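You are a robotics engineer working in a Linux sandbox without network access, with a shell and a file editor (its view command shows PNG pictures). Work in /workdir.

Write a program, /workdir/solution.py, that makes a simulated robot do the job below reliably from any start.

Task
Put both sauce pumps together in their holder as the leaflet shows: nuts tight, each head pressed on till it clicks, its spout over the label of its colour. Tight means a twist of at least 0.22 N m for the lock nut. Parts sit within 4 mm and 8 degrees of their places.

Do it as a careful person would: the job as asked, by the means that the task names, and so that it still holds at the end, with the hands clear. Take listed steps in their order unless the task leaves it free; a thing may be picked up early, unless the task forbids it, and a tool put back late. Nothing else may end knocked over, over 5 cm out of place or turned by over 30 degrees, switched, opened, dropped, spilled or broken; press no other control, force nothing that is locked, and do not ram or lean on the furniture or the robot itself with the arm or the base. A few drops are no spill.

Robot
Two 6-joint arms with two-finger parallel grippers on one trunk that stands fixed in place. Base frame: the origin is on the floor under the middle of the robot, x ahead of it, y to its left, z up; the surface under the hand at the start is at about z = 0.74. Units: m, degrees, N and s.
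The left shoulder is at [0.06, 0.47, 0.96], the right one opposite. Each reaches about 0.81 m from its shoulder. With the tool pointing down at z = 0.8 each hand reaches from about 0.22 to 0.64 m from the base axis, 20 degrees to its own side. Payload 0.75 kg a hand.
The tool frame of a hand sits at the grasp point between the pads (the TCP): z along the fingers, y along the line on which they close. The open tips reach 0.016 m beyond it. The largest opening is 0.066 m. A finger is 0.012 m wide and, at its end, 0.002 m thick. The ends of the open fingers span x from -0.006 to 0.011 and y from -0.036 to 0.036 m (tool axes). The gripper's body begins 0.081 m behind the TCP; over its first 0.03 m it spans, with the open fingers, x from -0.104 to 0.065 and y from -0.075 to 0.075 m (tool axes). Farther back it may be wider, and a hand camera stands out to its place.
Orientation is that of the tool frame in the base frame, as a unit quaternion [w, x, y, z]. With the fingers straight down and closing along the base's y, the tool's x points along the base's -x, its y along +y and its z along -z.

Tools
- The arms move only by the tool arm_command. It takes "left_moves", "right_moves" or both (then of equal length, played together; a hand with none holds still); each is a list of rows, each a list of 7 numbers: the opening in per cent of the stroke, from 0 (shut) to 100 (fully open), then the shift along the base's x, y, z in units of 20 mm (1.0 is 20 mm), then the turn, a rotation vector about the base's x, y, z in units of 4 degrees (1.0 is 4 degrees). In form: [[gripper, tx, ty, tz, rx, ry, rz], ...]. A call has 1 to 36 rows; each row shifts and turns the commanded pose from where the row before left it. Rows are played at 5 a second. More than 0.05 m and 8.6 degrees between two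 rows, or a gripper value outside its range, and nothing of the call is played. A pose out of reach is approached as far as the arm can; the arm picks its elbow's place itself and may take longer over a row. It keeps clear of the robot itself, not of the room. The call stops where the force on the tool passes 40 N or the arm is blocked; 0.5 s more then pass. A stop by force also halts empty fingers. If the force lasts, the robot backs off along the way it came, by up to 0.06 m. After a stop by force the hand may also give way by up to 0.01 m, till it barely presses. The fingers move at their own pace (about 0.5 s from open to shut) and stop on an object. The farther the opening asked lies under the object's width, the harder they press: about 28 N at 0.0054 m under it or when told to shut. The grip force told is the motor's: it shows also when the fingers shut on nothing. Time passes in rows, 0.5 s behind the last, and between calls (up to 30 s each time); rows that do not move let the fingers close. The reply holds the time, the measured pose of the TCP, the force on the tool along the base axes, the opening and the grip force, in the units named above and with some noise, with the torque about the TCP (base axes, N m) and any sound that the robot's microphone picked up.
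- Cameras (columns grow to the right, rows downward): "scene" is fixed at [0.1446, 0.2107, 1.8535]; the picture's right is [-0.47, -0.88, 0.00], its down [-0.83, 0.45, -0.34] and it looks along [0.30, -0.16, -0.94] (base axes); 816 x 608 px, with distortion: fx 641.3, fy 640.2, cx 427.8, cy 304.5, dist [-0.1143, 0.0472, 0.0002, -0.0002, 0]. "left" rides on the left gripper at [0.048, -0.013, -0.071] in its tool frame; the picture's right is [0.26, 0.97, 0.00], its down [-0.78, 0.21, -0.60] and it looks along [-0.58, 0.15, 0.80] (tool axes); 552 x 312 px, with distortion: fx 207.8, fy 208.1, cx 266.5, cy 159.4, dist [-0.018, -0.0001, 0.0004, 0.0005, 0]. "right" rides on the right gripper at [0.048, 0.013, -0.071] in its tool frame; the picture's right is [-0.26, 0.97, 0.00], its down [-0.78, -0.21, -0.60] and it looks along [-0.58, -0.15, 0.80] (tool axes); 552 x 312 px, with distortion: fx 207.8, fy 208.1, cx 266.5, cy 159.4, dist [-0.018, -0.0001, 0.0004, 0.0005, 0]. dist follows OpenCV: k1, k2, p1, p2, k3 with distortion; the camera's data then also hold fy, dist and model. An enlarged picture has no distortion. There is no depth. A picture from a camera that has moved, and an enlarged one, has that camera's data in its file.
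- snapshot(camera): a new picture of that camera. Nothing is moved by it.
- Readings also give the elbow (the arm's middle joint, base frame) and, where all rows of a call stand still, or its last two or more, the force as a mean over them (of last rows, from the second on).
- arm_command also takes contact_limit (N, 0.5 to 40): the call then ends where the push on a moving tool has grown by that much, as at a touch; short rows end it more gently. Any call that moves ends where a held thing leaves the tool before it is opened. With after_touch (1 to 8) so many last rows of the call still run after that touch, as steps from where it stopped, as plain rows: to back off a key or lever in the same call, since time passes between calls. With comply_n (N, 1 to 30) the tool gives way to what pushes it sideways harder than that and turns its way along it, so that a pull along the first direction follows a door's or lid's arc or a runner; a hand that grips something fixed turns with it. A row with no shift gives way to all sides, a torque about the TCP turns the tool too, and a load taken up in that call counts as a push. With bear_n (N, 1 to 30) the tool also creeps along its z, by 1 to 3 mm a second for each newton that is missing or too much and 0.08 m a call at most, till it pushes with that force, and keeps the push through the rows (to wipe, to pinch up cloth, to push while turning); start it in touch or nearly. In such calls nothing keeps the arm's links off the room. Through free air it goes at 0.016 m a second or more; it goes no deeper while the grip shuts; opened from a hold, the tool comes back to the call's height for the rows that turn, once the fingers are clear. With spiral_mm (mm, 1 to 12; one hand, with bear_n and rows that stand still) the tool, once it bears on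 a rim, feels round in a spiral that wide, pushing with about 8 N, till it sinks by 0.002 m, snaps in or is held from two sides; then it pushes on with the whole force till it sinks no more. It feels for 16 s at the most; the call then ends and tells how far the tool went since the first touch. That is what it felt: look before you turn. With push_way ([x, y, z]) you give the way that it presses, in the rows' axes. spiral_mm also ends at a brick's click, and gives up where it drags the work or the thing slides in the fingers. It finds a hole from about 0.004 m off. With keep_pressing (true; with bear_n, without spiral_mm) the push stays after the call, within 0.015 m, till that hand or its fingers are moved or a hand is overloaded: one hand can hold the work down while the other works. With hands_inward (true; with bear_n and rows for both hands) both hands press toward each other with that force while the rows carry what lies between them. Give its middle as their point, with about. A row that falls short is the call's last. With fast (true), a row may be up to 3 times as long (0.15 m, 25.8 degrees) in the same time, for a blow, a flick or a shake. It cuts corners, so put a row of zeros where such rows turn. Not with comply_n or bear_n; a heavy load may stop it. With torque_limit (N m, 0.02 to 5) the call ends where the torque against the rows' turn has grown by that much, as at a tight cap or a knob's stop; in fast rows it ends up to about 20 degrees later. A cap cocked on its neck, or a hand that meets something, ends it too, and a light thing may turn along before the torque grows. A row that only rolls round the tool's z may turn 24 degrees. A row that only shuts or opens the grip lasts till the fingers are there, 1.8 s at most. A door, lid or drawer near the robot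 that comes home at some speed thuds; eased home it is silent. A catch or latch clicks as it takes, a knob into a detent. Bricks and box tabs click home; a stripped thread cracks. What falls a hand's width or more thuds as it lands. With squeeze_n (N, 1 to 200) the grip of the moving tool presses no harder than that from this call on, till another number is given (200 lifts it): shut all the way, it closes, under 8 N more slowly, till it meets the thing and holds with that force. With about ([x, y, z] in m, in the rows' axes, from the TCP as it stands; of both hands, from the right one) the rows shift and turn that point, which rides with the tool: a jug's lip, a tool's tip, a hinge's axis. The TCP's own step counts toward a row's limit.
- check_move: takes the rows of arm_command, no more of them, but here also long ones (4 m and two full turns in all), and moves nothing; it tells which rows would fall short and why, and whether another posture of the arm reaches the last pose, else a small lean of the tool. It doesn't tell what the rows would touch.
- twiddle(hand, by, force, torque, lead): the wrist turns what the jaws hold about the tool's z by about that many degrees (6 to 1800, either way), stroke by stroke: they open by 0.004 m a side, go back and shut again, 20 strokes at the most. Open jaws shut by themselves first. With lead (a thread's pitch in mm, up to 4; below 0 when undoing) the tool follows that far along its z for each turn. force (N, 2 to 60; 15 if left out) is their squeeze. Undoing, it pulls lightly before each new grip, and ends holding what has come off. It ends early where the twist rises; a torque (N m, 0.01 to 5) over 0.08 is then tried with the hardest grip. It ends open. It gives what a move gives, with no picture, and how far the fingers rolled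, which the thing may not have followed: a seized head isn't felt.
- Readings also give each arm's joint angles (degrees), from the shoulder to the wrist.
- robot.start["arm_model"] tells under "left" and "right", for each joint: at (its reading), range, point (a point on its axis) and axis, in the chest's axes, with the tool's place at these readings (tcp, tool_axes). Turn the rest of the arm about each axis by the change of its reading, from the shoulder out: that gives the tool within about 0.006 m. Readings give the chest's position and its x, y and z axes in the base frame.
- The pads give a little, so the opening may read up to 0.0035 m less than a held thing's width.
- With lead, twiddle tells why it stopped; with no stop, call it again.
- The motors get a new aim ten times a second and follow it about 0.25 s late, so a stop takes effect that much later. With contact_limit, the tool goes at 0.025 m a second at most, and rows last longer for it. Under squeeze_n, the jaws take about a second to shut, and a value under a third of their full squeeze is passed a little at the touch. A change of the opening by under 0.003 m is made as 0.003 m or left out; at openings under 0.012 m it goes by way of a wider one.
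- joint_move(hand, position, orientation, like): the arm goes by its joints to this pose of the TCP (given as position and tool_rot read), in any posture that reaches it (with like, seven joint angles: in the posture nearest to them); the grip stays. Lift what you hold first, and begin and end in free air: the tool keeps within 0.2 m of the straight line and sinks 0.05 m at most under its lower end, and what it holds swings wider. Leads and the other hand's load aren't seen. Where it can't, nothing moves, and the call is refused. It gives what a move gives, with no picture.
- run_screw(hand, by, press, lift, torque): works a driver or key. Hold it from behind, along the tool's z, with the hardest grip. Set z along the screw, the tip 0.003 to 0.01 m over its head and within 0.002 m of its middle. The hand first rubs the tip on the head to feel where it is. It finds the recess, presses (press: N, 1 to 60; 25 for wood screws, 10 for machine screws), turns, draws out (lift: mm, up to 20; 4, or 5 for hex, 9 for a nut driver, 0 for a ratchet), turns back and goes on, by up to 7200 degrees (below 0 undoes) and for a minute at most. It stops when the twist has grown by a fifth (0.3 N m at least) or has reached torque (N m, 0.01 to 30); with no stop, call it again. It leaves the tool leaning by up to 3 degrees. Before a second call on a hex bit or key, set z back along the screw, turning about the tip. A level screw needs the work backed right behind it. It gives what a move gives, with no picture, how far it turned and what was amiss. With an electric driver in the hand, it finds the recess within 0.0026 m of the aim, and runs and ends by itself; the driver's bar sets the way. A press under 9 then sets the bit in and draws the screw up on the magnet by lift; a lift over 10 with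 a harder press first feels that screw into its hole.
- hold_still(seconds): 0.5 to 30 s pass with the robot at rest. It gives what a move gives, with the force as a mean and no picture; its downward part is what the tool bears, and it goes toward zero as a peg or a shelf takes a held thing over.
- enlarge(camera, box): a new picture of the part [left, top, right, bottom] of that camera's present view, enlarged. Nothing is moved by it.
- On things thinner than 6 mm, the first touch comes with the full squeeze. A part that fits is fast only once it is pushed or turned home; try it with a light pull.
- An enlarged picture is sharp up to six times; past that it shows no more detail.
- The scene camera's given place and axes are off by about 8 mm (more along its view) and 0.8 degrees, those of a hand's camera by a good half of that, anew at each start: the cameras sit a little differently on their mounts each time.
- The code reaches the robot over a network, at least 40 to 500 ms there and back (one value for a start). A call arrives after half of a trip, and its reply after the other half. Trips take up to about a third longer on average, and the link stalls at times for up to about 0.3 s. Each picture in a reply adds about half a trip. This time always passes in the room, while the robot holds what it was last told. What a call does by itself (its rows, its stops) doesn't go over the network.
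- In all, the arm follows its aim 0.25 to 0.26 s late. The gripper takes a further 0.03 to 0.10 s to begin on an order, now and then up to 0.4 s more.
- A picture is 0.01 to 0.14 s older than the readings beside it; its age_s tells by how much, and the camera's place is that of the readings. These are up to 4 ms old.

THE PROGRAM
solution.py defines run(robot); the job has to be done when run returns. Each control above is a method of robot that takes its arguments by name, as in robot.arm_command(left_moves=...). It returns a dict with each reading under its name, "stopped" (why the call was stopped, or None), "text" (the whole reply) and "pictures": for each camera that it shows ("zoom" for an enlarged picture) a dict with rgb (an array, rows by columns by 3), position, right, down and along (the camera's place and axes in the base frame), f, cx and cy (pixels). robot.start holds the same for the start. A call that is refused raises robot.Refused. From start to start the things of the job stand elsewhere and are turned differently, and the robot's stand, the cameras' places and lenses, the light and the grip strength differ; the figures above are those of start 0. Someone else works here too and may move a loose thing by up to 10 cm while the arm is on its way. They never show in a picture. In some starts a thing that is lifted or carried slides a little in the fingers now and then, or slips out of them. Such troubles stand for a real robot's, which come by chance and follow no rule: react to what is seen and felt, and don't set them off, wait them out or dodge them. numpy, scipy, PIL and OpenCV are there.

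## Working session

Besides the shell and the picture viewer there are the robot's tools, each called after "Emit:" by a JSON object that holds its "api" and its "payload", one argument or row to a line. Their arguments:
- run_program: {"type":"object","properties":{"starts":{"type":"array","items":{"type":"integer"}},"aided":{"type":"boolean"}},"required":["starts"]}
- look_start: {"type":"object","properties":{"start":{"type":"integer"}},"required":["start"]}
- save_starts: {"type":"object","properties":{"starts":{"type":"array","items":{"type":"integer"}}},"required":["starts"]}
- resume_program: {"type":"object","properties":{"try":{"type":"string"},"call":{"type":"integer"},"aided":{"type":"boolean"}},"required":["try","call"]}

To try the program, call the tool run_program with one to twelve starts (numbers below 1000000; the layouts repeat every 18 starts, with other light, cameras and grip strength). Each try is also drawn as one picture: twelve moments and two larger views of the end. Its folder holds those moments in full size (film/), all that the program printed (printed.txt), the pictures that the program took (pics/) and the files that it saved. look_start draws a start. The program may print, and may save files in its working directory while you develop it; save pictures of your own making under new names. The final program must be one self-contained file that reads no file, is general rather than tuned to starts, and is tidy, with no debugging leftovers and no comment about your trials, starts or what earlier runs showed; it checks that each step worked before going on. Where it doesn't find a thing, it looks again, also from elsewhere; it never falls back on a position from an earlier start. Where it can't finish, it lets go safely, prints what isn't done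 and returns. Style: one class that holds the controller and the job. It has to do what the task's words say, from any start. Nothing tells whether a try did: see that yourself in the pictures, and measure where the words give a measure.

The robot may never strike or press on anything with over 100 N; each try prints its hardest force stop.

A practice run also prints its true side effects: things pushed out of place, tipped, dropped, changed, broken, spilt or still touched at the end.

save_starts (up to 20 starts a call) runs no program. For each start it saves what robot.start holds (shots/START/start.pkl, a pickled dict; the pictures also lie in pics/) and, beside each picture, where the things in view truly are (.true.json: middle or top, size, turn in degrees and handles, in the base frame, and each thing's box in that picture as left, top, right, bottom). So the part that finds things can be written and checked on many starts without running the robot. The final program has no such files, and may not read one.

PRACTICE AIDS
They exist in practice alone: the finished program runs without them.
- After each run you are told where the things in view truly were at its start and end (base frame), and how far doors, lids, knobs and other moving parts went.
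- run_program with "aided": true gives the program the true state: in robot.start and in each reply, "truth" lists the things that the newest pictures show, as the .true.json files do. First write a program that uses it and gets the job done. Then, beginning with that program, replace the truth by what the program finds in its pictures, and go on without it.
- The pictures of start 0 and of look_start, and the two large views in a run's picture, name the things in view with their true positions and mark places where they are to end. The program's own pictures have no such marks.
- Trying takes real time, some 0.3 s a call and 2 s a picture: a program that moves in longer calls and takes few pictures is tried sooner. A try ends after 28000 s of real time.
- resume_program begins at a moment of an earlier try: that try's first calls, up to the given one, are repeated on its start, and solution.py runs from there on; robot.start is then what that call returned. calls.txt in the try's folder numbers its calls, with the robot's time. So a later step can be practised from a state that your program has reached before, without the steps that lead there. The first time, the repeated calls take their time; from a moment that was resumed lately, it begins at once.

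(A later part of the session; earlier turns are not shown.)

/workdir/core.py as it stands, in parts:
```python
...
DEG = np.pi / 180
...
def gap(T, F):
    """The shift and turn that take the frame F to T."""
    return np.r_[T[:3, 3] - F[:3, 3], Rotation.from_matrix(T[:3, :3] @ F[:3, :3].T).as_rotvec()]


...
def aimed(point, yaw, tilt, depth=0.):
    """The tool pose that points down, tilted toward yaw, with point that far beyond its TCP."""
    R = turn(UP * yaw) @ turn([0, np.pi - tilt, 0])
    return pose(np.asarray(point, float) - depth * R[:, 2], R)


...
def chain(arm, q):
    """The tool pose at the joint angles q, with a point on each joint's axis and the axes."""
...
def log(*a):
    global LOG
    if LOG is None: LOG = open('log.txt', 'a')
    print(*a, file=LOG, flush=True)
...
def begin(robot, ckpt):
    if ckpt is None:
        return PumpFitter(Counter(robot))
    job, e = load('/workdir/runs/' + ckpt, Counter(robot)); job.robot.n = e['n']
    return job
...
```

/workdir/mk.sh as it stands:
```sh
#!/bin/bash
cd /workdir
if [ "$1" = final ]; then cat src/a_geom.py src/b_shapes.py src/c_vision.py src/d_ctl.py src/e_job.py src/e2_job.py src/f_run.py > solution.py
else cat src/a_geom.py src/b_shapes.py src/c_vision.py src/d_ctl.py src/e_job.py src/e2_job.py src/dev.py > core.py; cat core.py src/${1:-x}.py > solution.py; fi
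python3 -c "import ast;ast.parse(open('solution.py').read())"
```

```bash
cd /workdir; sed -n 331,700p src/e2_job.py; cat src/f_run.py src/x.py src/dev.py
```

```text
    def press_on(self, arm, head, pump, goal):
        """Push the held head straight down on its stem, harder and harder, till it clicks."""
        self.sounds, trim = '', np.zeros(6)

        def upright():
            return self.joints_for(arm, goal(-self.offset(head, pump)[1]), arm.q)
        for force in PRESSES:
            self.bear(arm, upright() + trim, -force * UP, apply(self.where(head), UP * HEAD.height))
            trim = trim + .8 * (upright() - arm.q)
            clicked = 'snap' in self.sounds or 'click' in self.sounds
            log('   press', force, self.reply[arm.name + '_force'], self.reply[arm.name + '_wrist_torque'], gap(self.tool(arm), goal(0)) * S, trim / DEG, arm.width)
            aside, depth = self.offset(head, pump)
            if clicked or self.stop or aside > .007 or force > 12 and depth < .003:
                break
        self.bear(arm, upright(), np.zeros(3), self.tool(arm)[:3, 3])
        self.loosen(head, (.001, .002, 2 * DEG, 1 * DEG))
        self.jostle(pump)
        seen = self.look_at_joint(self.other(arm), head, pump)[1]
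        log('  pressed', clicked, seen, np.array(self.offset(head, pump)) * 1000)
        if not (clicked or seen and self.offset(head, pump)[1] > HEAD.mouth - HEAD.rest - .002):
            raise RuntimeError(f'the {head.kind} did not click')

    def put_in_place(self, part, pump, T):
        """Note that the part, last seen at T, has come to rest in the pump."""
        way = WAYS[part.kind]
        bed = self.member(way.bed, pump)
        yaw = bearing((inv(self.where(bed)) @ T)[:, 0]) if 'head' in part.kind else 0.
        part.home = pose((pump.x * (part.kind == 'jar'), 0, way.rest), yaw=yaw)
        self.suppose(part, self.where(bed) @ part.home, way.play, bed)
        pump.parts[part.kind] = part

    def take_back(self, part, pump, lost):
        """Note that the part is not in its place after all."""
        del pump.parts[part.kind]
        self.suppose(part, self.where(part), (.002, .001, 1 * DEG, 2 * DEG))
        part.home, part.lost = None, lost

    def let_go(self, arm, part, pump):
        """Open the fingers, draw back and see that the part has come to rest in its place."""
        T, helper = self.where(part), self.other(arm)
        arm.load = None
        self.set_grip(arm, WAYS[part.kind].gape)
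        self.suppose(part, T, STILL)
        self.rise(arm, .045)
        if part.kind == 'spring':
            part.shape = spring_model(part.phase)
        if part.kind in ('ball', 'spring') and all(self.look_at_joint(eye, part, pump, STILL)[1] for eye in (helper, arm)):
            raise RuntimeError(f'the {part.kind} did not drop into the barrel')
        self.put_in_place(part, pump, T)
        if part.kind not in ('ball', 'spring') and 'head' not in part.kind:
            self.jostle(pump)
            seen = any([self.look_at_joint(eye, part, pump, STUCK)[1] for eye in (helper, arm)])
            if not seen:
                self.watch(helper, T[:3, 3], facing(self.tool(arm)) + 40 * DEG)
                seen = self.look_at_joint(helper, part, pump, STUCK)[1]
            miss = gap(part.T, part.home)
            log('  seated', seen, miss * S)
            if not seen or norm(miss[:2]) > .005 or abs(miss[2]) > .0035 or norm(miss[3:5]) > 4 * DEG:
                self.take_back(part, pump, not seen)
                raise RuntimeError(f'the {part.kind} did not come to rest in its place')

    def back_off(self, arm, pump):
        if arm.load is not None:
            self.lift_clear(arm, pump)
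        else:
            self.set_grip(arm, max(arm.opening, min(arm.width + .02, .066)))
            self.rise(arm, .04)

    def fit_part(self, kind, pump):
        """Take a part of that kind and set it in, trying again after whatever goes wrong."""
        arm, trouble = self.arm_for(kind), None
        for attempt in range(6):
            try:
                if trouble:
                    self.back_off(arm, pump)
                if arm.load is None:
                    parts = [part for part in self.parts[kind] if part.home is None]
                    if not any([not part.lost or self.find_again(part) for part in parts]):
                        break
                    if norm(gap(self.tool(self.other(arm)), self.holder.T)[:2]) < .17:
                        self.park(self.other(arm))
                    parts = [part for part in parts if not part.lost]
                    parts = [part for part in parts if self.over_seat(part, pump)] or parts
                    self.pick(arm, *self.choose_hold(arm, parts, pump, attempt), pump)
                part = arm.load
                goal = self.bring(arm, part, pump, attempt)
                self.line_up(arm, part, pump, goal)
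                self.enter(arm, part, pump, goal)
                if 'head' in kind:
                    self.press_on(arm, part, pump, goal)
                self.let_go(arm, part, pump)
                return
            except RuntimeError as error:
                trouble = error
                log('TROUBLE', error)
        raise trouble or RuntimeError(f'the {kind} was not found again')

    # ------------------------------------------------------------ turning nuts and heads

    def grasp_in_place(self, part, yaw, tilt):
        return pose(self.where(part)[:3, 3]) @ self.grasp(part.kind, yaw, tilt)

    def turning_ranges(self, part, pump):
        """For each arm and tilt, the unbroken ranges of yaws through which the hand can turn the part."""
        way, ranges = WAYS[part.kind], []
        others = self.bodies([self.holder, *pump.parts.values()])
        for arm, tilt in product(self.arms, np.array([25, 30, 35, 40]) * DEG):
            def free(yaw):
                G = self.grasp_in_place(part, yaw, tilt)
                return stretch(arm, G) < REACH - .006 and self.room(arm, G, way.gape, others) > .012
            for usable, yaws in groupby(self.radial(arm, self.where(part)[:3, 3]) + np.arange(-55, 56, 5) * DEG, free):
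                if usable:
                    ranges.append((arm, tilt, list(yaws)))
        if not ranges:
            raise RuntimeError(f'the {part.kind} is out of reach')
        return ranges

    def reach_round(self, arm, part, pump, yaw, tilt):
        """Bring the open fingers down round a part that is in place."""
        def goal(height=0.):
            return self.within_reach(arm, raised(self.grasp_in_place(part, yaw, tilt), height))
        if norm(gap(self.tool(self.other(arm)), goal())[:2]) < .3:
            self.park(self.other(arm))
        arm.opening = WAYS[part.kind].gape
        self.travel(arm, goal(.045))
        self.jostle(pump)
        if not self.look(arm, [pump.parts['cover'], part])[1]:
            raise RuntimeError(f'the {part.kind} could not be seen')
        self.glide(arm, goal(.02), goal(.006))
        self.settle_at(arm, goal, .0012, .0025)

    def swing(self, arm, part, yaw, tilt, sink=0., pace=8 * DEG, **options):
        """Turn the hand round the part to that yaw. Gives how far it has turned."""
        first, path = facing(self.tool(arm)), [arm.q]
        angle = wrap(yaw - first)
        for s in eased(3 + int(1.5 * abs(angle) / pace)):
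            path.append(self.joints_for(arm, raised(self.grasp_in_place(part, first + s * angle, tilt), -sink), path[-1]))
        self.follow(arm, path[1:], **options)
        return wrap(facing(self.tool(arm)) - first)

    def screw(self, arm, nut, yaw, tilt, pace):
        """Turn the gripped nut till the hand is at that yaw, and note how far that has sunk it."""
        turned = -self.swing(arm, nut, yaw, tilt, .001, pace, trust=0)
        nut.home = pose(UP * max(nut.T[2, 3] - PITCH * turned / (2 * np.pi), NUT_SEAT))
        nut.T = raised(nut.T, nut.home[2, 3] - nut.T[2, 3])
        return turned

    def twist_home(self, arm, nut, last, tilt):
        """Turn the gripped nut in short steps toward the yaw last, till it bears the twist. Gives the twists felt."""
        twists = [0.]
        while wrap(facing(self.tool(arm)) - last) > 0 and not self.stop and len(twists) < 20:
            turned = self.screw(arm, nut, facing(self.tool(arm)) - 8 * DEG, tilt, 8 * DEG)
            twists.append(self.twist[arm.name])
            log('   twist', '%.1f' % (turned / DEG), self.reply[arm.name + '_wrist_torque'], self.reply[arm.name + '_force'], arm.lag / DEG, arm.width, truth_of(self, nut))
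            if min(twists[-2:]) > TWIST or sum(twist > TWIST / 2 for twist in twists) > 5:
                break
        return np.array(twists)

    def tighten(self, pump):
        """Run the nut down in long, light strokes, then twist it home with the full grip."""
        nut, gape = pump.parts['nut'], WAYS['nut'].gape
        arm, tilt, yaws = best((yaws[0] - yaws[-1] + tilt - .4 * (arm is self.right), (arm, tilt, yaws))
                               for arm, tilt, yaws in self.turning_ranges(nut, pump))
        log('  tighten', arm.name, tilt / DEG, yaws[0] / DEG, yaws[-1] / DEG)
        self.reach_round(arm, nut, pump, yaws[-1], tilt)
        twists = np.zeros(2)
        for stroke in range(5 + int(1400 * DEG / max(yaws[-1] - yaws[0], 20 * DEG))):
            free = (nut.T[2, 3] - NUT_SEAT) / PITCH * 2 * np.pi - 20 * DEG
            final = free < 20 * DEG
            first = (yaws[-1] + 2 * yaws[len(yaws) // 2]) / 3 if final else yaws[-1]
            self.swing(arm, nut, first, tilt, trust=.5)
            if final:
                self.settle_at(arm, lambda: self.grasp_in_place(nut, first, tilt), .001, .002)
                self.set_grip(arm, 0, squeeze_n=200)
                twists = np.r_[twists, self.twist_home(arm, nut, yaws[0], tilt)]
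                self.bear(arm, arm.q, np.zeros(3), nut.T[:3, 3])
            else:
                self.set_grip(arm, .048)
                turned = self.screw(arm, nut, max(yaws[0], first - free), tilt, 8 * DEG)
                log('   stroke', stroke, '%.0f of %.0f' % (turned / DEG, free / DEG), arm.width, self.reply[arm.name + '_wrist_torque'], truth_of(self, nut))
            self.set_grip(arm, gape)
            if stroke % 3 == 2 or free < 250 * DEG:
                self.jostle(pump)
                self.look(arm, [pump.parts['cover'], nut], slack=STUCK)
            tight = twists[-2:].min() > TWIST or (twists > .85 * TWIST).sum() > 7
            if tight and nut.T[2, 3] < NUT_SEAT + .002:
                nut.home = pose(UP * NUT_SEAT)
                self.rise(arm, .08)
                return
        raise RuntimeError('the nut would not come tight')

    def aim_spout(self, pump, arm):
        """Have the arm look at the head, and turn it till its spout is over the label."""
        head = pump.parts[pump.colour + ' head']
        for _ in range(7):
            self.jostle(pump)
            self.loosen(head, (0, 0, 0, 3 * DEG))
            if not self.look(arm, [pump.parts['nut'], head], slack=(.002, .002, 2 * DEG, 20 * DEG))[1]:
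                raise RuntimeError(f'the {head.kind} could not be seen')
            spout = bearing(self.where(head)[:, 0])
            error = wrap(bearing(self.holder.T[:, 0]) + SPOUT_WAY - spout)
            log('  spout error %.1f' % (error / DEG), truth_of(self, head))
            if abs(error) < 3 * DEG:
                return
            options = []
            for hand, tilt, yaws in self.turning_ranges(head, pump):
                for first, angle in product(yaws, (error, error - np.sign(error) * 2 * np.pi)):
                    last, askew = np.clip(first + angle, yaws[0], yaws[-1]), abs(wrap(first - spout, np.pi))
                    if askew < SPOUT_ASIDE and abs(last - first) > DEG:
                        rest = abs(first + angle - last)
                        cost = min(20 * rest, 1) + rest + .3 * (askew + tilt + (hand is not arm))
                        options.append((cost, (hand, tilt, first, last)))
            if not options:
                break
            arm, tilt, first, last = best(options)
            log('  turn head', arm.name, tilt / DEG, first / DEG, last / DEG)
            self.reach_round(arm, head, pump, first, tilt)
            self.set_grip(arm, 0, squeeze_n=15)
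            turned = self.swing(arm, head, facing(self.tool(arm)) + last - first, tilt, pace=6 * DEG, trust=0, torque_limit=.3)
            self.set_grip(arm, WAYS[head.kind].gape)
            head.T = head.T @ pose(yaw=turned)
            self.rise(arm, .04)
        raise RuntimeError(f'the spout of the {head.kind} could not be turned over its label')

    # ------------------------------------------------------------ the job

    def repeat(self, step, pump):
        """Do a step on a pump, trying again after a look at the holder if it goes wrong."""
        for tries_left in (2, 1, 0):
            try:
                return step(pump)
            except RuntimeError as error:
                log('TROUBLE', error)
                if not tries_left:
                    raise
                for arm in self.arms:
                    self.back_off(arm, pump)
                self.check_holder(self.arms[tries_left % 2])

    def check_spout(self, pump):
        point = self.where(pump.parts[pump.colour + ' head'])[:3, 3]
        arm = best((norm(point - arm.points[1]), arm) for arm in self.arms)
        self.park(self.other(arm))
        self.watch(arm, point, bearing(self.holder.T[:, 0]), (45, 55), .18)
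        self.look(arm, [self.holder])
        self.aim_spout(pump, arm)

    def assemble(self):
        self.draw_holder_near(self.find_all())
        mark(self, 'found')
        for step in STEPS:
            shoulder = self.arm_for(step).points[1]
            for pump in sorted(self.pumps, key=lambda pump: -norm(apply(self.holder.T, (pump.x, 0, 0)) - shoulder)):
                self.fit_part(pump.colour + ' head' if step == 'head' else step, pump)
                if step == 'nut':
                    self.repeat(self.tighten, pump)
                if step == 'head':
                    self.repeat(self.check_spout, pump)
                self.done.append((step, pump.colour))
                mark(self, step + '_' + pump.colour)
        self.push_holder_back()
        for pump in self.pumps:
            self.repeat(self.check_spout, pump)

    def clear_hands(self):
        """Put down what is held where it was taken, and move both hands away."""
        for arm in self.arms:
            try:
                part = arm.load
                if part is not None:
                    self.rise(arm, .06)
                    self.travel(arm, raised(arm.taken_at, .04))
                    self.approach(arm, arm.taken_at, .03, trust=0)
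                    arm.load = None
                    self.suppose(part, self.where(part), NUDGE)
                self.set_grip(arm, max(arm.opening, min(arm.width + .02, .066)))
                self.rise(arm, .04)
                self.park(arm)
            except (RuntimeError, self.robot.Refused) as error:
                print(f'The {arm.name} hand could not be cleared: {error}.')

    def work(self):
        try:
            self.assemble()
            print('Both pumps are put together.')
        except (RuntimeError, self.robot.Refused) as error:
            left = [f'{step} of the {colour} pump' for step in STEPS for colour in ('red', 'yellow')
                    if (step, colour) not in self.done]
            print(f'Stopped because {error}. Not done: {", ".join(left) or "the last check of the spouts"}.')
        finally:
            self.clear_hands()


def run(robot):
    PumpFitter(robot).work()
def run(robot):
    job = begin(robot, None)
    try:
        job.work()
    except Exception:
        log(traceback.format_exc())
    mark(job, 'end')


import pickle, resource, os, time, sys, traceback
np.set_printoptions(precision=2, suppress=True, linewidth=200)
class Counter:
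    def __init__(s, robot):
        s._r = robot; s.n = 0; s.start = robot.start; s.Refused = robot.Refused; s.truth = robot.start.get('truth')
    def __getattr__(s, k):
        f = getattr(s._r, k)
        def g(**kw):
            s.n += 1
            r = f(**kw)
            if r.get('truth') is not None: s.truth = r['truth']
            if k != 'enlarge':
                with open('calls.pkl', 'ab') as out:
                    pickle.dump((s.n, k, kw, {a: b for a, b in r.items() if a not in ('pictures', 'truth', 'arm_model')}, [x.name for x in traceback.extract_stack()[-8:-1]]), out)
            return r
        return g
def slim(view):
    return Record(**{k: v for k, v in vars(view).items() if k not in ('image', 'maps')})
def fat(view):
    view.image = view.rgb.astype(np.float32); view.maps = {}; return view
LOG = None
def log(*a):
    global LOG
    if LOG is None: LOG = open('log.txt', 'a')
    print(*a, file=LOG, flush=True)
def dump(job, name, **extra):
    d = {k: v for k, v in vars(job).items() if k not in ('robot', 'view')}
    d['reply'] = {k: v for k, v in job.reply.items() if k != 'pictures'}
    shapes = [t.shape for t in job.things]
    for t in job.things: t.shape = None
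    pickle.dump((d, extra), open(name, 'wb'))
    for t, x in zip(job.things, shapes): t.shape = x
def load(name, robot=None):
    d, extra = pickle.load(open(name, 'rb'))
    job = PumpFitter.__new__(PumpFitter); vars(job).update(d); job.robot = robot
    for t in job.things: t.shape = MODELS.get(t.kind)
    return job, extra
def drawn(job, view, things=None, scale=2, flip=True):
    job.place_view(view)
    im = cv2.resize(view.rgb, None, fx=scale, fy=scale, interpolation=cv2.INTER_CUBIC)
    for t in ([t for t in job.things if not t.lost] if things is None else things):
        P, D = edges(t.shape, job.where(t), view.T[:3, 3], job.bodies([t]))
        if not len(P): continue
        uv = project(view, P); n = across(view, P, D); ok = shows(view, uv)
        for p, m in zip((uv[ok] + .5) * scale - .5, n[ok]):
            d = np.array([-m[1], m[0]]) * 1.2
            cv2.line(im, tuple(np.round((p - d) * 16).astype(int)), tuple(np.round((p + d) * 16).astype(int)), (255, 0, 255), 1, cv2.LINE_AA, 4)
    return im[::-1, ::-1].copy() if flip else im
S = np.array([1e3, 1e3, 1e3, 57.3, 57.3, 57.3])
def save(job, view):
    os.makedirs('o', exist_ok=True)
    cv2.imwrite('o/%03d.jpg' % job.robot.n, drawn(job, view, scale=1.5)[:, :, ::-1], [1, 92])
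    v = slim(view); v.blind = np.packbits(v.blind)
    dump(job, 'o/%03d.pkl' % job.robot.n, view=v)
def shot(name):
    job, e = load(name); v = e['view']; v.blind = np.unpackbits(v.blind)[:v.size.prod()].reshape(v.size[::-1])
    return job, job.place_view(fat(v))
def begin(robot, ckpt):
    if ckpt is None:
        return PumpFitter(Counter(robot))
    job, e = load('/workdir/runs/' + ckpt, Counter(robot)); job.robot.n = e['n']
    return job
def mark(job, name):
    dump(job, name + '.pkl', n=job.robot.n); log('== mark', name, 'call', job.robot.n, 't %.0f' % job.reply['t'], time.strftime('%H:%M:%S'), 'cpu %.0f' % time.process_time(), 'rss', resource.getrusage(0).ru_maxrss // 1024)
def truth(job, *names):
    for t in job.robot.truth or []:
        if not names or any(n in t['name'] for n in names): log('   truth', t['name'], t['centre'], t['yaw'], t['tilt'], t['foot_top_z'])
NAMES={'jar':'square sauce jar','cover':'jar cover','barrel':'pump barrel','plunger':'pump plunger','spring':'return spring','ball':'valve ball','collar':'portion collar','nut':'lock nut','red head':'red pump head','yellow head':'yellow pump head','holder':'sauce pump holder'}
MIDDLE={'jar':(0,0,.055),'cover':(0,0,.0155),'barrel':(0,0,.063),'plunger':(0,0,.05),'spring':(0,0,.03),'ball':(0,0,.008),'collar':(0,0,.007),'nut':(0,0,.0125),'red head':(.0345,0,.014),'yellow head':(.0345,0,.014),'holder':(0,-.027,.0475)}
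def truth_of(job, thing, truth=None):
    tr = [x for x in (truth or getattr(job.robot, 'truth', None) or []) if x['name'] == NAMES.get(thing.kind)]
    if not tr: return ''
    T = job.where(thing); P = apply(T, MIDDLE[thing.kind])
    x = min(tr, key=lambda x: norm(np.array(x['centre']) - P))
    return 'T[%.0f %.0f %.0f y%.0f t%d z%.3f]' % (*((np.array(x['centre']) - P) * 1e3), wrap(x['yaw'] - bearing(T[:, 0]) / DEG, thing.shape.period / DEG) if thing.shape.period else x['yaw'], x['tilt'], x['foot_top_z'][0])
def log_look(job, arm, thing, before):
    f = job.last_fit
    log('   look', job.robot.n, arm.name[0], thing.kind, '%.2f n%d s%.1f' % (f.support, f.count, f.surprise) if f else 'none', np.round(gap(job.where(thing), before) * S, 1) if f and f.support >= SEEN else '', truth_of(job, thing))
def log_reply(job, reply):
    job.reply = reply
    heard = [l for l in reply.get('text', '').splitlines() if l.startswith('heard')]
    if reply.get('stopped') or heard: log('STOP' if reply.get('stopped') else 'HEARD', getattr(job.robot, 'n', 0), reply.get('stopped'), heard, reply['left_grip_width'], reply['right_grip_width'])
    first = reply.get('text', '').split('\n')[0]
    if not reply.get('stopped') and first and not first.startswith('t:'): log('   text', getattr(job.robot, 'n', 0), first[:200])
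```

```bash
cd /workdir; cat > src/probe.py <<'EOF'
def run(robot):
    job = begin(robot, None)
    arm = job.right
    for tilt in (30, 45, 60, 75):
        for yaw in (-20, 0, 25):
            for y in (-.1, 0, .1):
                G = aimed((.38, y, .80), yaw * DEG, tilt * DEG)
                F = chain(arm, arm.q)[0]
                step = gap(G, F)
                rows = [[100, *(step[:3] / .02).tolist(), *(step[3:] / (4 * DEG)).tolist()]] + [[100, -.5, 0, 0, 0, 0, 0]] * 22
                r = robot.check_move(right_moves=rows)
                log(tilt, yaw, y, r['text'][:700].replace('\n', ' | '))
EOF
./mk.sh probe; echo ok
```

```text
ok
```

Emit:
{"api": "run_program", "payload": {
  "starts": [0],
  "aided": true
}}

```text
start 0: the program ran to its end; ended at 11 s after 36 calls; force stops 0; side effects: none; picture: runs/030_start0/film.png
truly, at the start (base frame, m): sauce pump holder middle [0.422, 0.013, 0.787], turned 85.0 degrees; square sauce jar middle [0.562, 0.402, 0.8], turned 143.0 degrees; jar cover middle [0.388, 0.397, 0.76], turned -92.0 degrees; pump barrel middle [0.535, -0.191, 0.808], turned -90.0 degrees; pump plunger middle [0.535, -0.326, 0.795], turned -90.0 degrees; return spring middle [0.46, -0.191, 0.775], turned -90.0 degrees; valve ball middle [0.39, -0.191, 0.753], turned -90.0 degrees; portion collar middle [0.315, -0.191, 0.752], turned -90.0 degrees; square sauce jar middle [0.533, 0.255, 0.8], turned -92.0 degrees; jar cover middle [0.368, 0.261, 0.76], turned 179.0 degrees; pump barrel middle [0.535, -0.256, 0.808], turned -90.0 degrees; pump plunger middle [0.572, -0.416, 0.795], turned -75.0 degrees; return spring middle [0.46, -0.256, 0.775], turned -90.0 degrees; valve ball middle [0.39, -0.256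, 0.753], turned -90.0 degrees; portion collar middle [0.315, -0.256, 0.752], turned -90.0 degrees; lock nut middle [0.45, -0.313, 0.757], turned -90.0 degrees
truly, at the end (base frame, m): sauce pump holder middle [0.422, 0.013, 0.787], turned 85.0 degrees; square sauce jar middle [0.562, 0.402, 0.8], turned 143.0 degrees; jar cover middle [0.388, 0.397, 0.76], turned -92.0 degrees; pump barrel middle [0.535, -0.191, 0.808], turned -90.0 degrees; pump plunger middle [0.535, -0.326, 0.795], turned -90.0 degrees; return spring middle [0.46, -0.191, 0.775], turned -90.0 degrees; valve ball middle [0.39, -0.191, 0.753], turned -90.0 degrees; portion collar middle [0.315, -0.191, 0.752], turned -90.0 degrees; square sauce jar middle [0.533, 0.255, 0.8], turned -92.0 degrees; jar cover middle [0.368, 0.261, 0.76], turned 179.0 degrees; pump barrel middle [0.535, -0.256, 0.808], turned -90.0 degrees; pump plunger middle [0.572, -0.416, 0.795], turned -75.0 degrees; return spring middle [0.46, -0.256, 0.775], turned -90.0 degrees; valve ball middle [0.39, -0.256, 0.753], turned -90.0 degrees; portion collar middle [0.315, -0.256, 0.752], turned -90.0 degrees; lock nut middle [0.45, -0.313, 0.757], turned -90.0 degrees
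```

```bash
cd /workdir; cut -c1-420 runs/030_start0/log.txt | head -40
```

```text
30 -20 -0.1 right hand would fall short: row 15, 16, 17, 18, 19, 20, 21, 22, 23 (row 15: the arm would meet the robot's body; short by 0.004 m and 0.0 degrees; no clear posture reaches the last pose from here)
30 -20 0 right hand would fall short: row 15, 16, 17, 18, 19, 20, 21, 22, 23 (row 15: the arm would meet the robot's body; short by 0.004 m and 0.0 degrees; no clear posture reaches the last pose from here)
30 -20 0.1 right hand would fall short: row 1, 2, 3, 4, 5, 6, 7, 8, 9, 10, 11, 12, 13, 14, 15, 16, 17, 18, 19, 20, 21, 22, 23 (row 1: the arm would meet the other arm; short by 0.182 m and 15.0 degrees; no clear posture reaches the last pose from here)
30 0 -0.1 right hand would fall short: row 17, 18, 19, 20, 21, 22, 23 (row 17: the arm would meet the robot's body; short by 0.008 m and 0.0 degrees; no clear posture reaches the last pose from here)
30 0 0 right hand would fall short: row 17, 18, 19, 20, 21, 22, 23 (row 17: the arm would meet the robot's body; short by 0.007 m and 0.0 degrees; no clear posture reaches the last pose from here)
30 0 0.1 right hand would fall short: row 1, 2, 3, 4, 5, 6, 7, 8, 9, 10, 11, 12, 13, 14, 15, 16, 17, 18, 19, 20, 21, 22, 23 (row 1: the arm would meet the other arm; short by 0.148 m and 10.0 degrees; no clear posture reaches the last pose from here)
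30 25 -0.1 right hand would fall short: row 15, 16, 17, 18, 19, 20, 21, 22, 23 (row 15: the arm would meet the robot's body; short by 0.007 m and 0.0 degrees; no clear posture reaches the last pose from here)
30 25 0 right hand would fall short: row 15, 16, 17, 18, 19, 20, 21, 22, 23 (row 15: the arm would meet the robot's body; short by 0.006 m and 0.0 degrees; no clear posture reaches the last pose from here)
30 25 0.1 right hand would fall short: row 1, 2, 3, 4, 5, 6, 7, 8, 9, 10, 11, 15, 16, 17, 18, 19, 20, 21, 22, 23 (row 1: the arm would meet the other arm; short by 0.108 m and 9.0 degrees; no clear posture reaches the last pose from here)
45 -20 -0.1 right hand would fall short: row 12, 13, 14, 15, 16, 17, 18, 19, 20, 21, 22, 23 (row 12: the arm would meet the robot's body; short by 0.005 m and 0.0 degrees; no clear posture reaches the last pose from here)
45 -20 0 right hand would fall short: row 12, 13, 14, 15, 16, 17, 18, 19, 20, 21, 22, 23 (row 12: the arm would meet the robot's body; short by 0.005 m and 0.0 degrees; no clear posture reaches the last pose from here)
45 -20 0.1 right hand would fall short: row 1, 2, 3, 4, 5, 6, 7, 8, 9, 10, 11, 12, 13, 14, 15, 16, 17, 18, 19, 20, 21, 22, 23 (row 1: the arm would meet the other arm; short by 0.167 m and 18.0 degrees; no clear posture reaches the last pose from here)
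45 0 -0.1 right hand would fall short: row 11, 12, 13, 14, 15, 16, 17, 18, 19, 20, 21, 22, 23 (row 11: the arm would meet the robot's body; short by 0.004 m and 0.0 degrees; no clear posture reaches the last pose from here)
45 0 0 right hand would fall short: row 11, 12, 13, 14, 15, 16, 17, 18, 19, 20, 21, 22, 23 (row 11: the arm would meet the robot's body; short by 0.004 m and 0.0 degrees; no clear posture reaches the last pose from here)
45 0 0.1 right hand would fall short: row 12, 13, 14, 15, 16, 17, 18, 19, 20, 21, 22, 23 (row 12: the arm would meet the robot's body; short by 0.012 m and 0.0 degrees; no clear posture reaches the last pose from here)
45 25 -0.1 right hand would fall short: row 12, 13, 14, 15, 16, 17, 18, 19, 20, 21, 22, 23 (row 12: the arm would meet the robot's body; short by 0.011 m and 0.0 degrees; no clear posture reaches the last pose from here)
45 25 0 right hand would fall short: row 12, 13, 14, 15, 16, 17, 18, 19, 20, 21, 22, 23 (row 12: the arm would meet the robot's body; short by 0.011 m and 0.0 degrees; no clear posture reaches the last pose from here)
45 25 0.1 right hand would fall short: row 12, 13, 14, 15, 16, 17, 18, 19, 20, 21, 22, 23 (row 12: the arm would meet the robot's body; short by 0.01 m and 0.0 degrees; no clear posture reaches the last pose from here)
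60 -20 -0.1 right hand would fall short: row 11, 12, 13, 14, 15, 16, 17, 18, 19, 20, 21, 22, 23 (row 11: the arm would meet the robot's body; short by 0.007 m and 0.0 degrees; no clear posture reaches the last pose from here)
60 -20 0 right hand would fall short: row 11, 12, 13, 14, 15, 16, 17, 18, 19, 20, 21, 22, 23 (row 11: the arm would meet the robot's body; short by 0.007 m and 0.0 degrees; no clear posture reaches the last pose from here)
60 -20 0.1 right hand would fall short: row 1, 2, 3, 4, 5, 6, 7, 8, 9, 10, 11, 12, 13, 14, 15, 16, 17, 18, 19, 20, 21, 22, 23 (row 1: joint 2 at its end (1 is at the shoulder); short by 0.057 m and 7.0 degrees; no clear posture reaches the last pose from here)
60 0 -0.1 right hand would fall short: row 11, 12, 13, 14, 15, 16, 17, 18, 19, 20, 21, 22, 23 (row 11: the arm would meet the robot's body; short by 0.005 m and 0.0 degrees; no clear posture reaches the last pose from here)
60 0 0 right hand would fall short: row 11, 12, 13, 14, 15, 16, 17, 18, 19, 20, 21, 22, 23 (row 11: the arm would meet the robot's body; short by 0.005 m and 0.0 degrees; no clear posture reaches the last pose from here)
60 0 0.1 right hand would fall short: row 11, 12, 13, 14, 15, 16, 17, 18, 19, 20, 21, 22, 23 (row 11: the arm would meet the robot's body; short by 0.005 m and 0.0 degrees; no clear posture reaches the last pose from here)
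60 25 -0.1 right hand would fall short: row 11, 12, 13, 14, 15, 16, 17, 18, 19, 20, 21, 22, 23 (row 11: the arm would meet the robot's body; short by 0.009 m and 0.0 degrees; no clear posture reaches the last pose from here)
60 25 0 right hand would fall short: row 11, 12, 13, 14, 15, 16, 17, 18, 19, 20, 21, 22, 23 (row 11: the arm would meet the robot's body; short by 0.009 m and 0.0 degrees; no clear posture reaches the last pose from here)
60 25 0.1 right hand would fall short: row 11, 12, 13, 14, 15, 16, 17, 18, 19, 20, 21, 22, 23 (row 11: the arm would meet the robot's body; short by 0.008 m and 0.0 degrees; no clear posture reaches the last pose from here)
75 -20 -0.1 right hand would fall short: row 2, 3, 4, 5, 6, 7, 8, 9, 10, 11, 12, 13, 14, 15, 16, 17, 18, 19, 20, 21, 22, 23 (row 2: the arm would meet the robot's body; short by 0.01 m and 0.0 degrees; no clear posture reaches the last pose from here)
75 -20 0 right hand would fall short: row 2, 3, 4, 5, 6, 7, 8, 9, 10, 11, 12, 13, 14, 15, 16, 17, 18, 19, 20, 21, 22, 23 (row 2: the arm would meet the robot's body; short by 0.01 m and 0.0 degrees; no clear posture reaches the last pose from here)
75 -20 0.1 right hand would fall short: row 1, 2, 3, 4, 5, 6, 7, 8, 9, 10, 11, 12, 13, 14, 15, 16, 17, 18, 19, 20, 21, 22, 23 (row 1: joint 2 at its end (1 is at the shoulder); short by 0.066 m and 11.0 degrees; no clear posture reaches the last pose from here)
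75 0 -0.1 right hand would fall short: row 1, 2, 3, 4, 5, 6, 7, 8, 9, 10, 11, 12, 13, 14, 15, 16, 17, 18, 19, 20, 21, 22, 23 (row 1: the arm would meet the robot's body; short by 0.005 m and 1.0 degrees; no clear posture reaches the last pose from here)
75 0 0 right hand would fall short: row 1, 2, 3, 4, 5, 6, 7, 8, 9, 10, 11, 12, 13, 14, 15, 16, 17, 18, 19, 20, 21, 22, 23 (row 1: the arm would meet the robot's body; short by 0.007 m and 1.0 degrees; no clear posture reaches the last pose from here)
75 0 0.1 right hand would fall short: row 1, 2, 3, 4, 5, 6, 7, 8, 9, 10, 11, 12, 13, 14, 15, 16, 17, 18, 19, 20, 21, 22, 23 (row 1: joint 2 at its end (1 is at the shoulder); short by 0.016 m and 3.0 degrees; no clear posture reaches the last pose from here)
75 25 -0.1 right hand would fall short: row 4, 5, 6, 7, 8, 9, 10, 11, 12, 13, 14, 15, 16, 17, 18, 19, 20, 21, 22, 23 (row 4: the arm would meet the robot's body; short by 0.006 m and 0.0 degrees; no clear posture reaches the last pose from here)
75 25 0 right hand would fall short: row 4, 5, 6, 7, 8, 9, 10, 11, 12, 13, 14, 15, 16, 17, 18, 19, 20, 21, 22, 23 (row 4: the arm would meet the robot's body; short by 0.012 m and 0.0 degrees; no clear posture reaches the last pose from here)
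75 25 0.1 right hand would fall short: row 3, 4, 5, 6, 7, 8, 9, 10, 11, 12, 13, 14, 15, 16, 17, 18, 19, 20, 21, 22, 23 (row 3: the arm would meet the robot's body; short by 0.006 m and 0.0 degrees; no clear posture reaches the last pose from here)
```

```bash
cd /workdir; cat mock.py; cat ed.py
```

```text
# kinematic stand-in for the robot: checks the planning code for slips of the pen, reach and joint ranges
import core, json, glob
from core import *
core.save=lambda *a: None
core.mark=lambda job,name: V and print('==',name,'%.0f'%job.robot.t,'cpu %.0f'%time.process_time())
V='-v' in sys.argv
core.log=(lambda *a: print(*a)) if V else (lambda *a: print('  ',*a) if any(k in str(a[0]) for k in('TROUBLE','drag','push back','touch','tighten','turn head')) else None)
core.log_look=lambda *a: None
core.log_reply=lambda job,r: setattr(job,"reply",r)
LO=np.array([-175,-104,2,-175,-105,-175])*DEG; HI=np.array([175,70,178,175,126,175])*DEG
class Mock:
    Refused=ZeroDivisionError
    def __init__(s,start): s.start=start; s.t=0; s.n=0; s.turned=0; s.far=0; s.near=9; s.bad=set(); s.hands=9
    def bind(s,job):
        s.job=job; s.q={a.name:a.q.copy() for a in job.arms}; s.cmd={a.name:command(a,a.q) for a in job.arms}; s.w={a.name:.066 for a in job.arms}
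    def reply(s,**k):
        r={'t':s.t,'stopped':None,'text':'t: 0'}
        for a in s.job.arms:
            T=chain(a,s.q[a.name])[0]; x,y,z,w=Rotation.from_matrix(T[:3,:3]).as_quat(); j=np.zeros(7); j[JOINTS]=s.q[a.name]/DEG
            r.update({a.name+'_position':T[:3,3],a.name+'_tool_rot':[w,x,y,z],a.name+'_joint angles':j,a.name+'_grip_width':s.w[a.name],a.name+'_force':0,a.name+'_finger_force':0,a.name+'_wrist_torque':[0,0,.5*(s.turned>1085*DEG)]})
        r.update(k); return r
    def arm_command(s,left_moves=None,right_moves=None,torque_limit=None,**k):
        a=s.job.left if left_moves else s.job.right; rows=np.array(left_moves or right_moves); s.n+=1; s.t+=.2*len(rows)+.8
        assert len(rows)<=36 and norm(rows[:,1:4]).max()<=2.5 and norm(rows[:,4:]).max()<=2.15
        fn=[f.name for f in traceback.extract_stack()]; y0=facing(s.cmd[a.name]); out={}
        for r in rows:
            s.cmd[a.name]=about(s.cmd[a.name][:3,3],np.r_[r[1:4]*.02,r[4:]*4*DEG])@s.cmd[a.name]
            q=solve(a,s.cmd[a.name],s.q[a.name])
            if 'bear' in fn: continue
            far=norm(gap(chain(a,q)[0],s.cmd[a.name])); q=q+DROOP*loads(a,q+DROOP*loads(a,q)/STIFFNESS)/STIFFNESS
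            s.q[a.name]=q; T=chain(a,q)[0]; s.far=max(s.far,stretch(a,T))
            if (q<LO).any() or (q>HI).any() or far>1e-3: s.bad.add((fn[-5],fn[-4],a.name,tuple(np.where((q<LO)|(q>HI))[0])))
            if abs(q[4])<s.near: s.near=abs(q[4]); s.nearat=(a.name,fn[-6:-3],np.round(T[:3,3],2))
            s.roll=max(getattr(s,'roll',0),abs(q[3])); s.spin=max(getattr(s,'spin',0),abs(q[5]))
        if 'shove' in fn:
            f=sys._getframe(2); s.q[a.name]=f.f_locals['q']
        b=s.job.other(a); d=min(norm(apply(s.job.tool(a),[0,0,-u])-apply(s.job.tool(b),[0,0,-v])) for u in(0,.1,.2) for v in(0,.1,.2))
        if d<s.hands: s.hands=d; s.handsat=fn[-6:-3]
        g=rows[-1,0]*.00066; P=s.job.tool(a)[:3,3]
        if 'press_on' in fn: out['text']='heard: snap'
        elif 'draw_holder_near' in fn: s.w[a.name]=max(g,.014)
        elif a.load is None or g>s.w[a.name]:
            near=[(norm(apply(s.job.where(t),UP*WAYS[t.kind].height)-P),np.mean(WAYS[t.kind].widths)) for t in s.job.things if t.kind in WAYS]+[(9,0)]
            s.w[a.name]=max(g,min(near)[1] if min(near)[0]<.06 else 0)
            if 'let_go' in fn: out['text']='heard: thud'; s.turned=0
        if 'screw' in fn: s.turned+=wrap(y0-facing(s.cmd[a.name]))
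        return s.reply(**out)
for n in [int(x) for x in sys.argv[1:] if x[0]!='-']:
    start=pickle.load(open('shots/%d/start.pkl'%n,'rb')); rob=Mock(start); job=PumpFitter(rob); rob.bind(job); t0=time.process_time()
    TR={}
    for f in glob.glob('shots/%d/pics/*.true.json'%n):
        d=json.load(open(f)); d=d if isinstance(d,list) else d.get('things',d)
        for t in d: TR.setdefault(t['name'],{})[tuple(t['centre'])]=t
    b=np.array(max(TR['pump barrel'],key=lambda c:c[1]))[:2]-(.535,-.191)
    FIX={'nut':[(.45,-.313),(.45,-.393)],'ball':[(.39,-.191),(.39,-.256)],'collar':[(.315,-.191),(.315,-.256)],'spring':[(.46,-.191),(.46,-.256)],'barrel':[(.535,-.191),(.535,-.256)],'red head':[(.372,-.322)],'yellow head':[(.33,-.45)]}
    def find_all():
        for a in job.arms: job.park(a)
        job.survey(job.arms)
        job.holder=job.new_thing('holder'); h=list(TR[NAMES['holder']].values())[0]
        job.suppose(job.holder,pose([*h['centre'][:2],.74],yaw=h['yaw']*DEG)@pose((0,.027,0)),NUDGE); job.holder.home=job.holder.T; job.parts={}
        for k in SEARCH_ORDER:
            job.parts[k]=[]
            L=[(np.array(c)+b,180 if k=='red head' else n*47) for c in FIX[k]] if k in FIX else [(t['centre'][:2],t['yaw']) for t in TR[NAMES[k]].values()]
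            for c,y in L:
                t=job.new_thing(k); job.suppose(t,pose([*c,.745],yaw=y*DEG),NUDGE); job.parts[k].append(t)
        job.pumps=[Record(x=x,colour=c,parts={}) for x,c in((-.06,'red'),(.06,'yellow'))]
        return []
    def tinted(views,sp,T,shifts=np.zeros((1,3))):
        if sp and sp[0][0]=='blue': return ((shifts[:,1]<-.156+b[1])&(shifts[:,0]>.27+b[0])).astype(float)
        return np.ones(len(shifts))
    core.tinted=tinted; job.find_all=find_all; job.photograph=lambda *a: setattr(rob,'t',rob.t+1.2)
    job.sight=lambda view,thing,*a: 0. if thing.kind in('spring','ball') and thing.on is None and job.over_seat(thing,job.pumps[0])+job.over_seat(thing,job.pumps[1]) else .9
    job.measure=lambda *a: None
    print('layout',n); job.work()
    print('   t %.0f calls %d cpu %.0f stretch %.3f minpitch %.0f hands %.3f'%(rob.t,rob.n,time.process_time()-t0,rob.far,rob.near/DEG,rob.hands),rob.nearat,'roll %.0f spin %.0f'%(rob.roll/DEG,rob.spin/DEG),rob.bad or '')
def sub(f,a,b,n=1):
    s=open(f).read(); assert s.count(a)>=1,(f,a); assert n!=1 or s.count(a)==1,(f,a,s.count(a)); open(f,'w').write(s.replace(a,b))
def cut(f,a,b,new):
    s=open(f).read(); i=s.index(a); j=s.index(b,i+1) if b else len(s); open(f,'w').write(s[:i]+new+s[j:])
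A,B,C,D,E1,E2=['/workdir/src/'+x+'.py' for x in('a_geom','b_shapes','c_vision','d_ctl','e_job','e2_job')]
```

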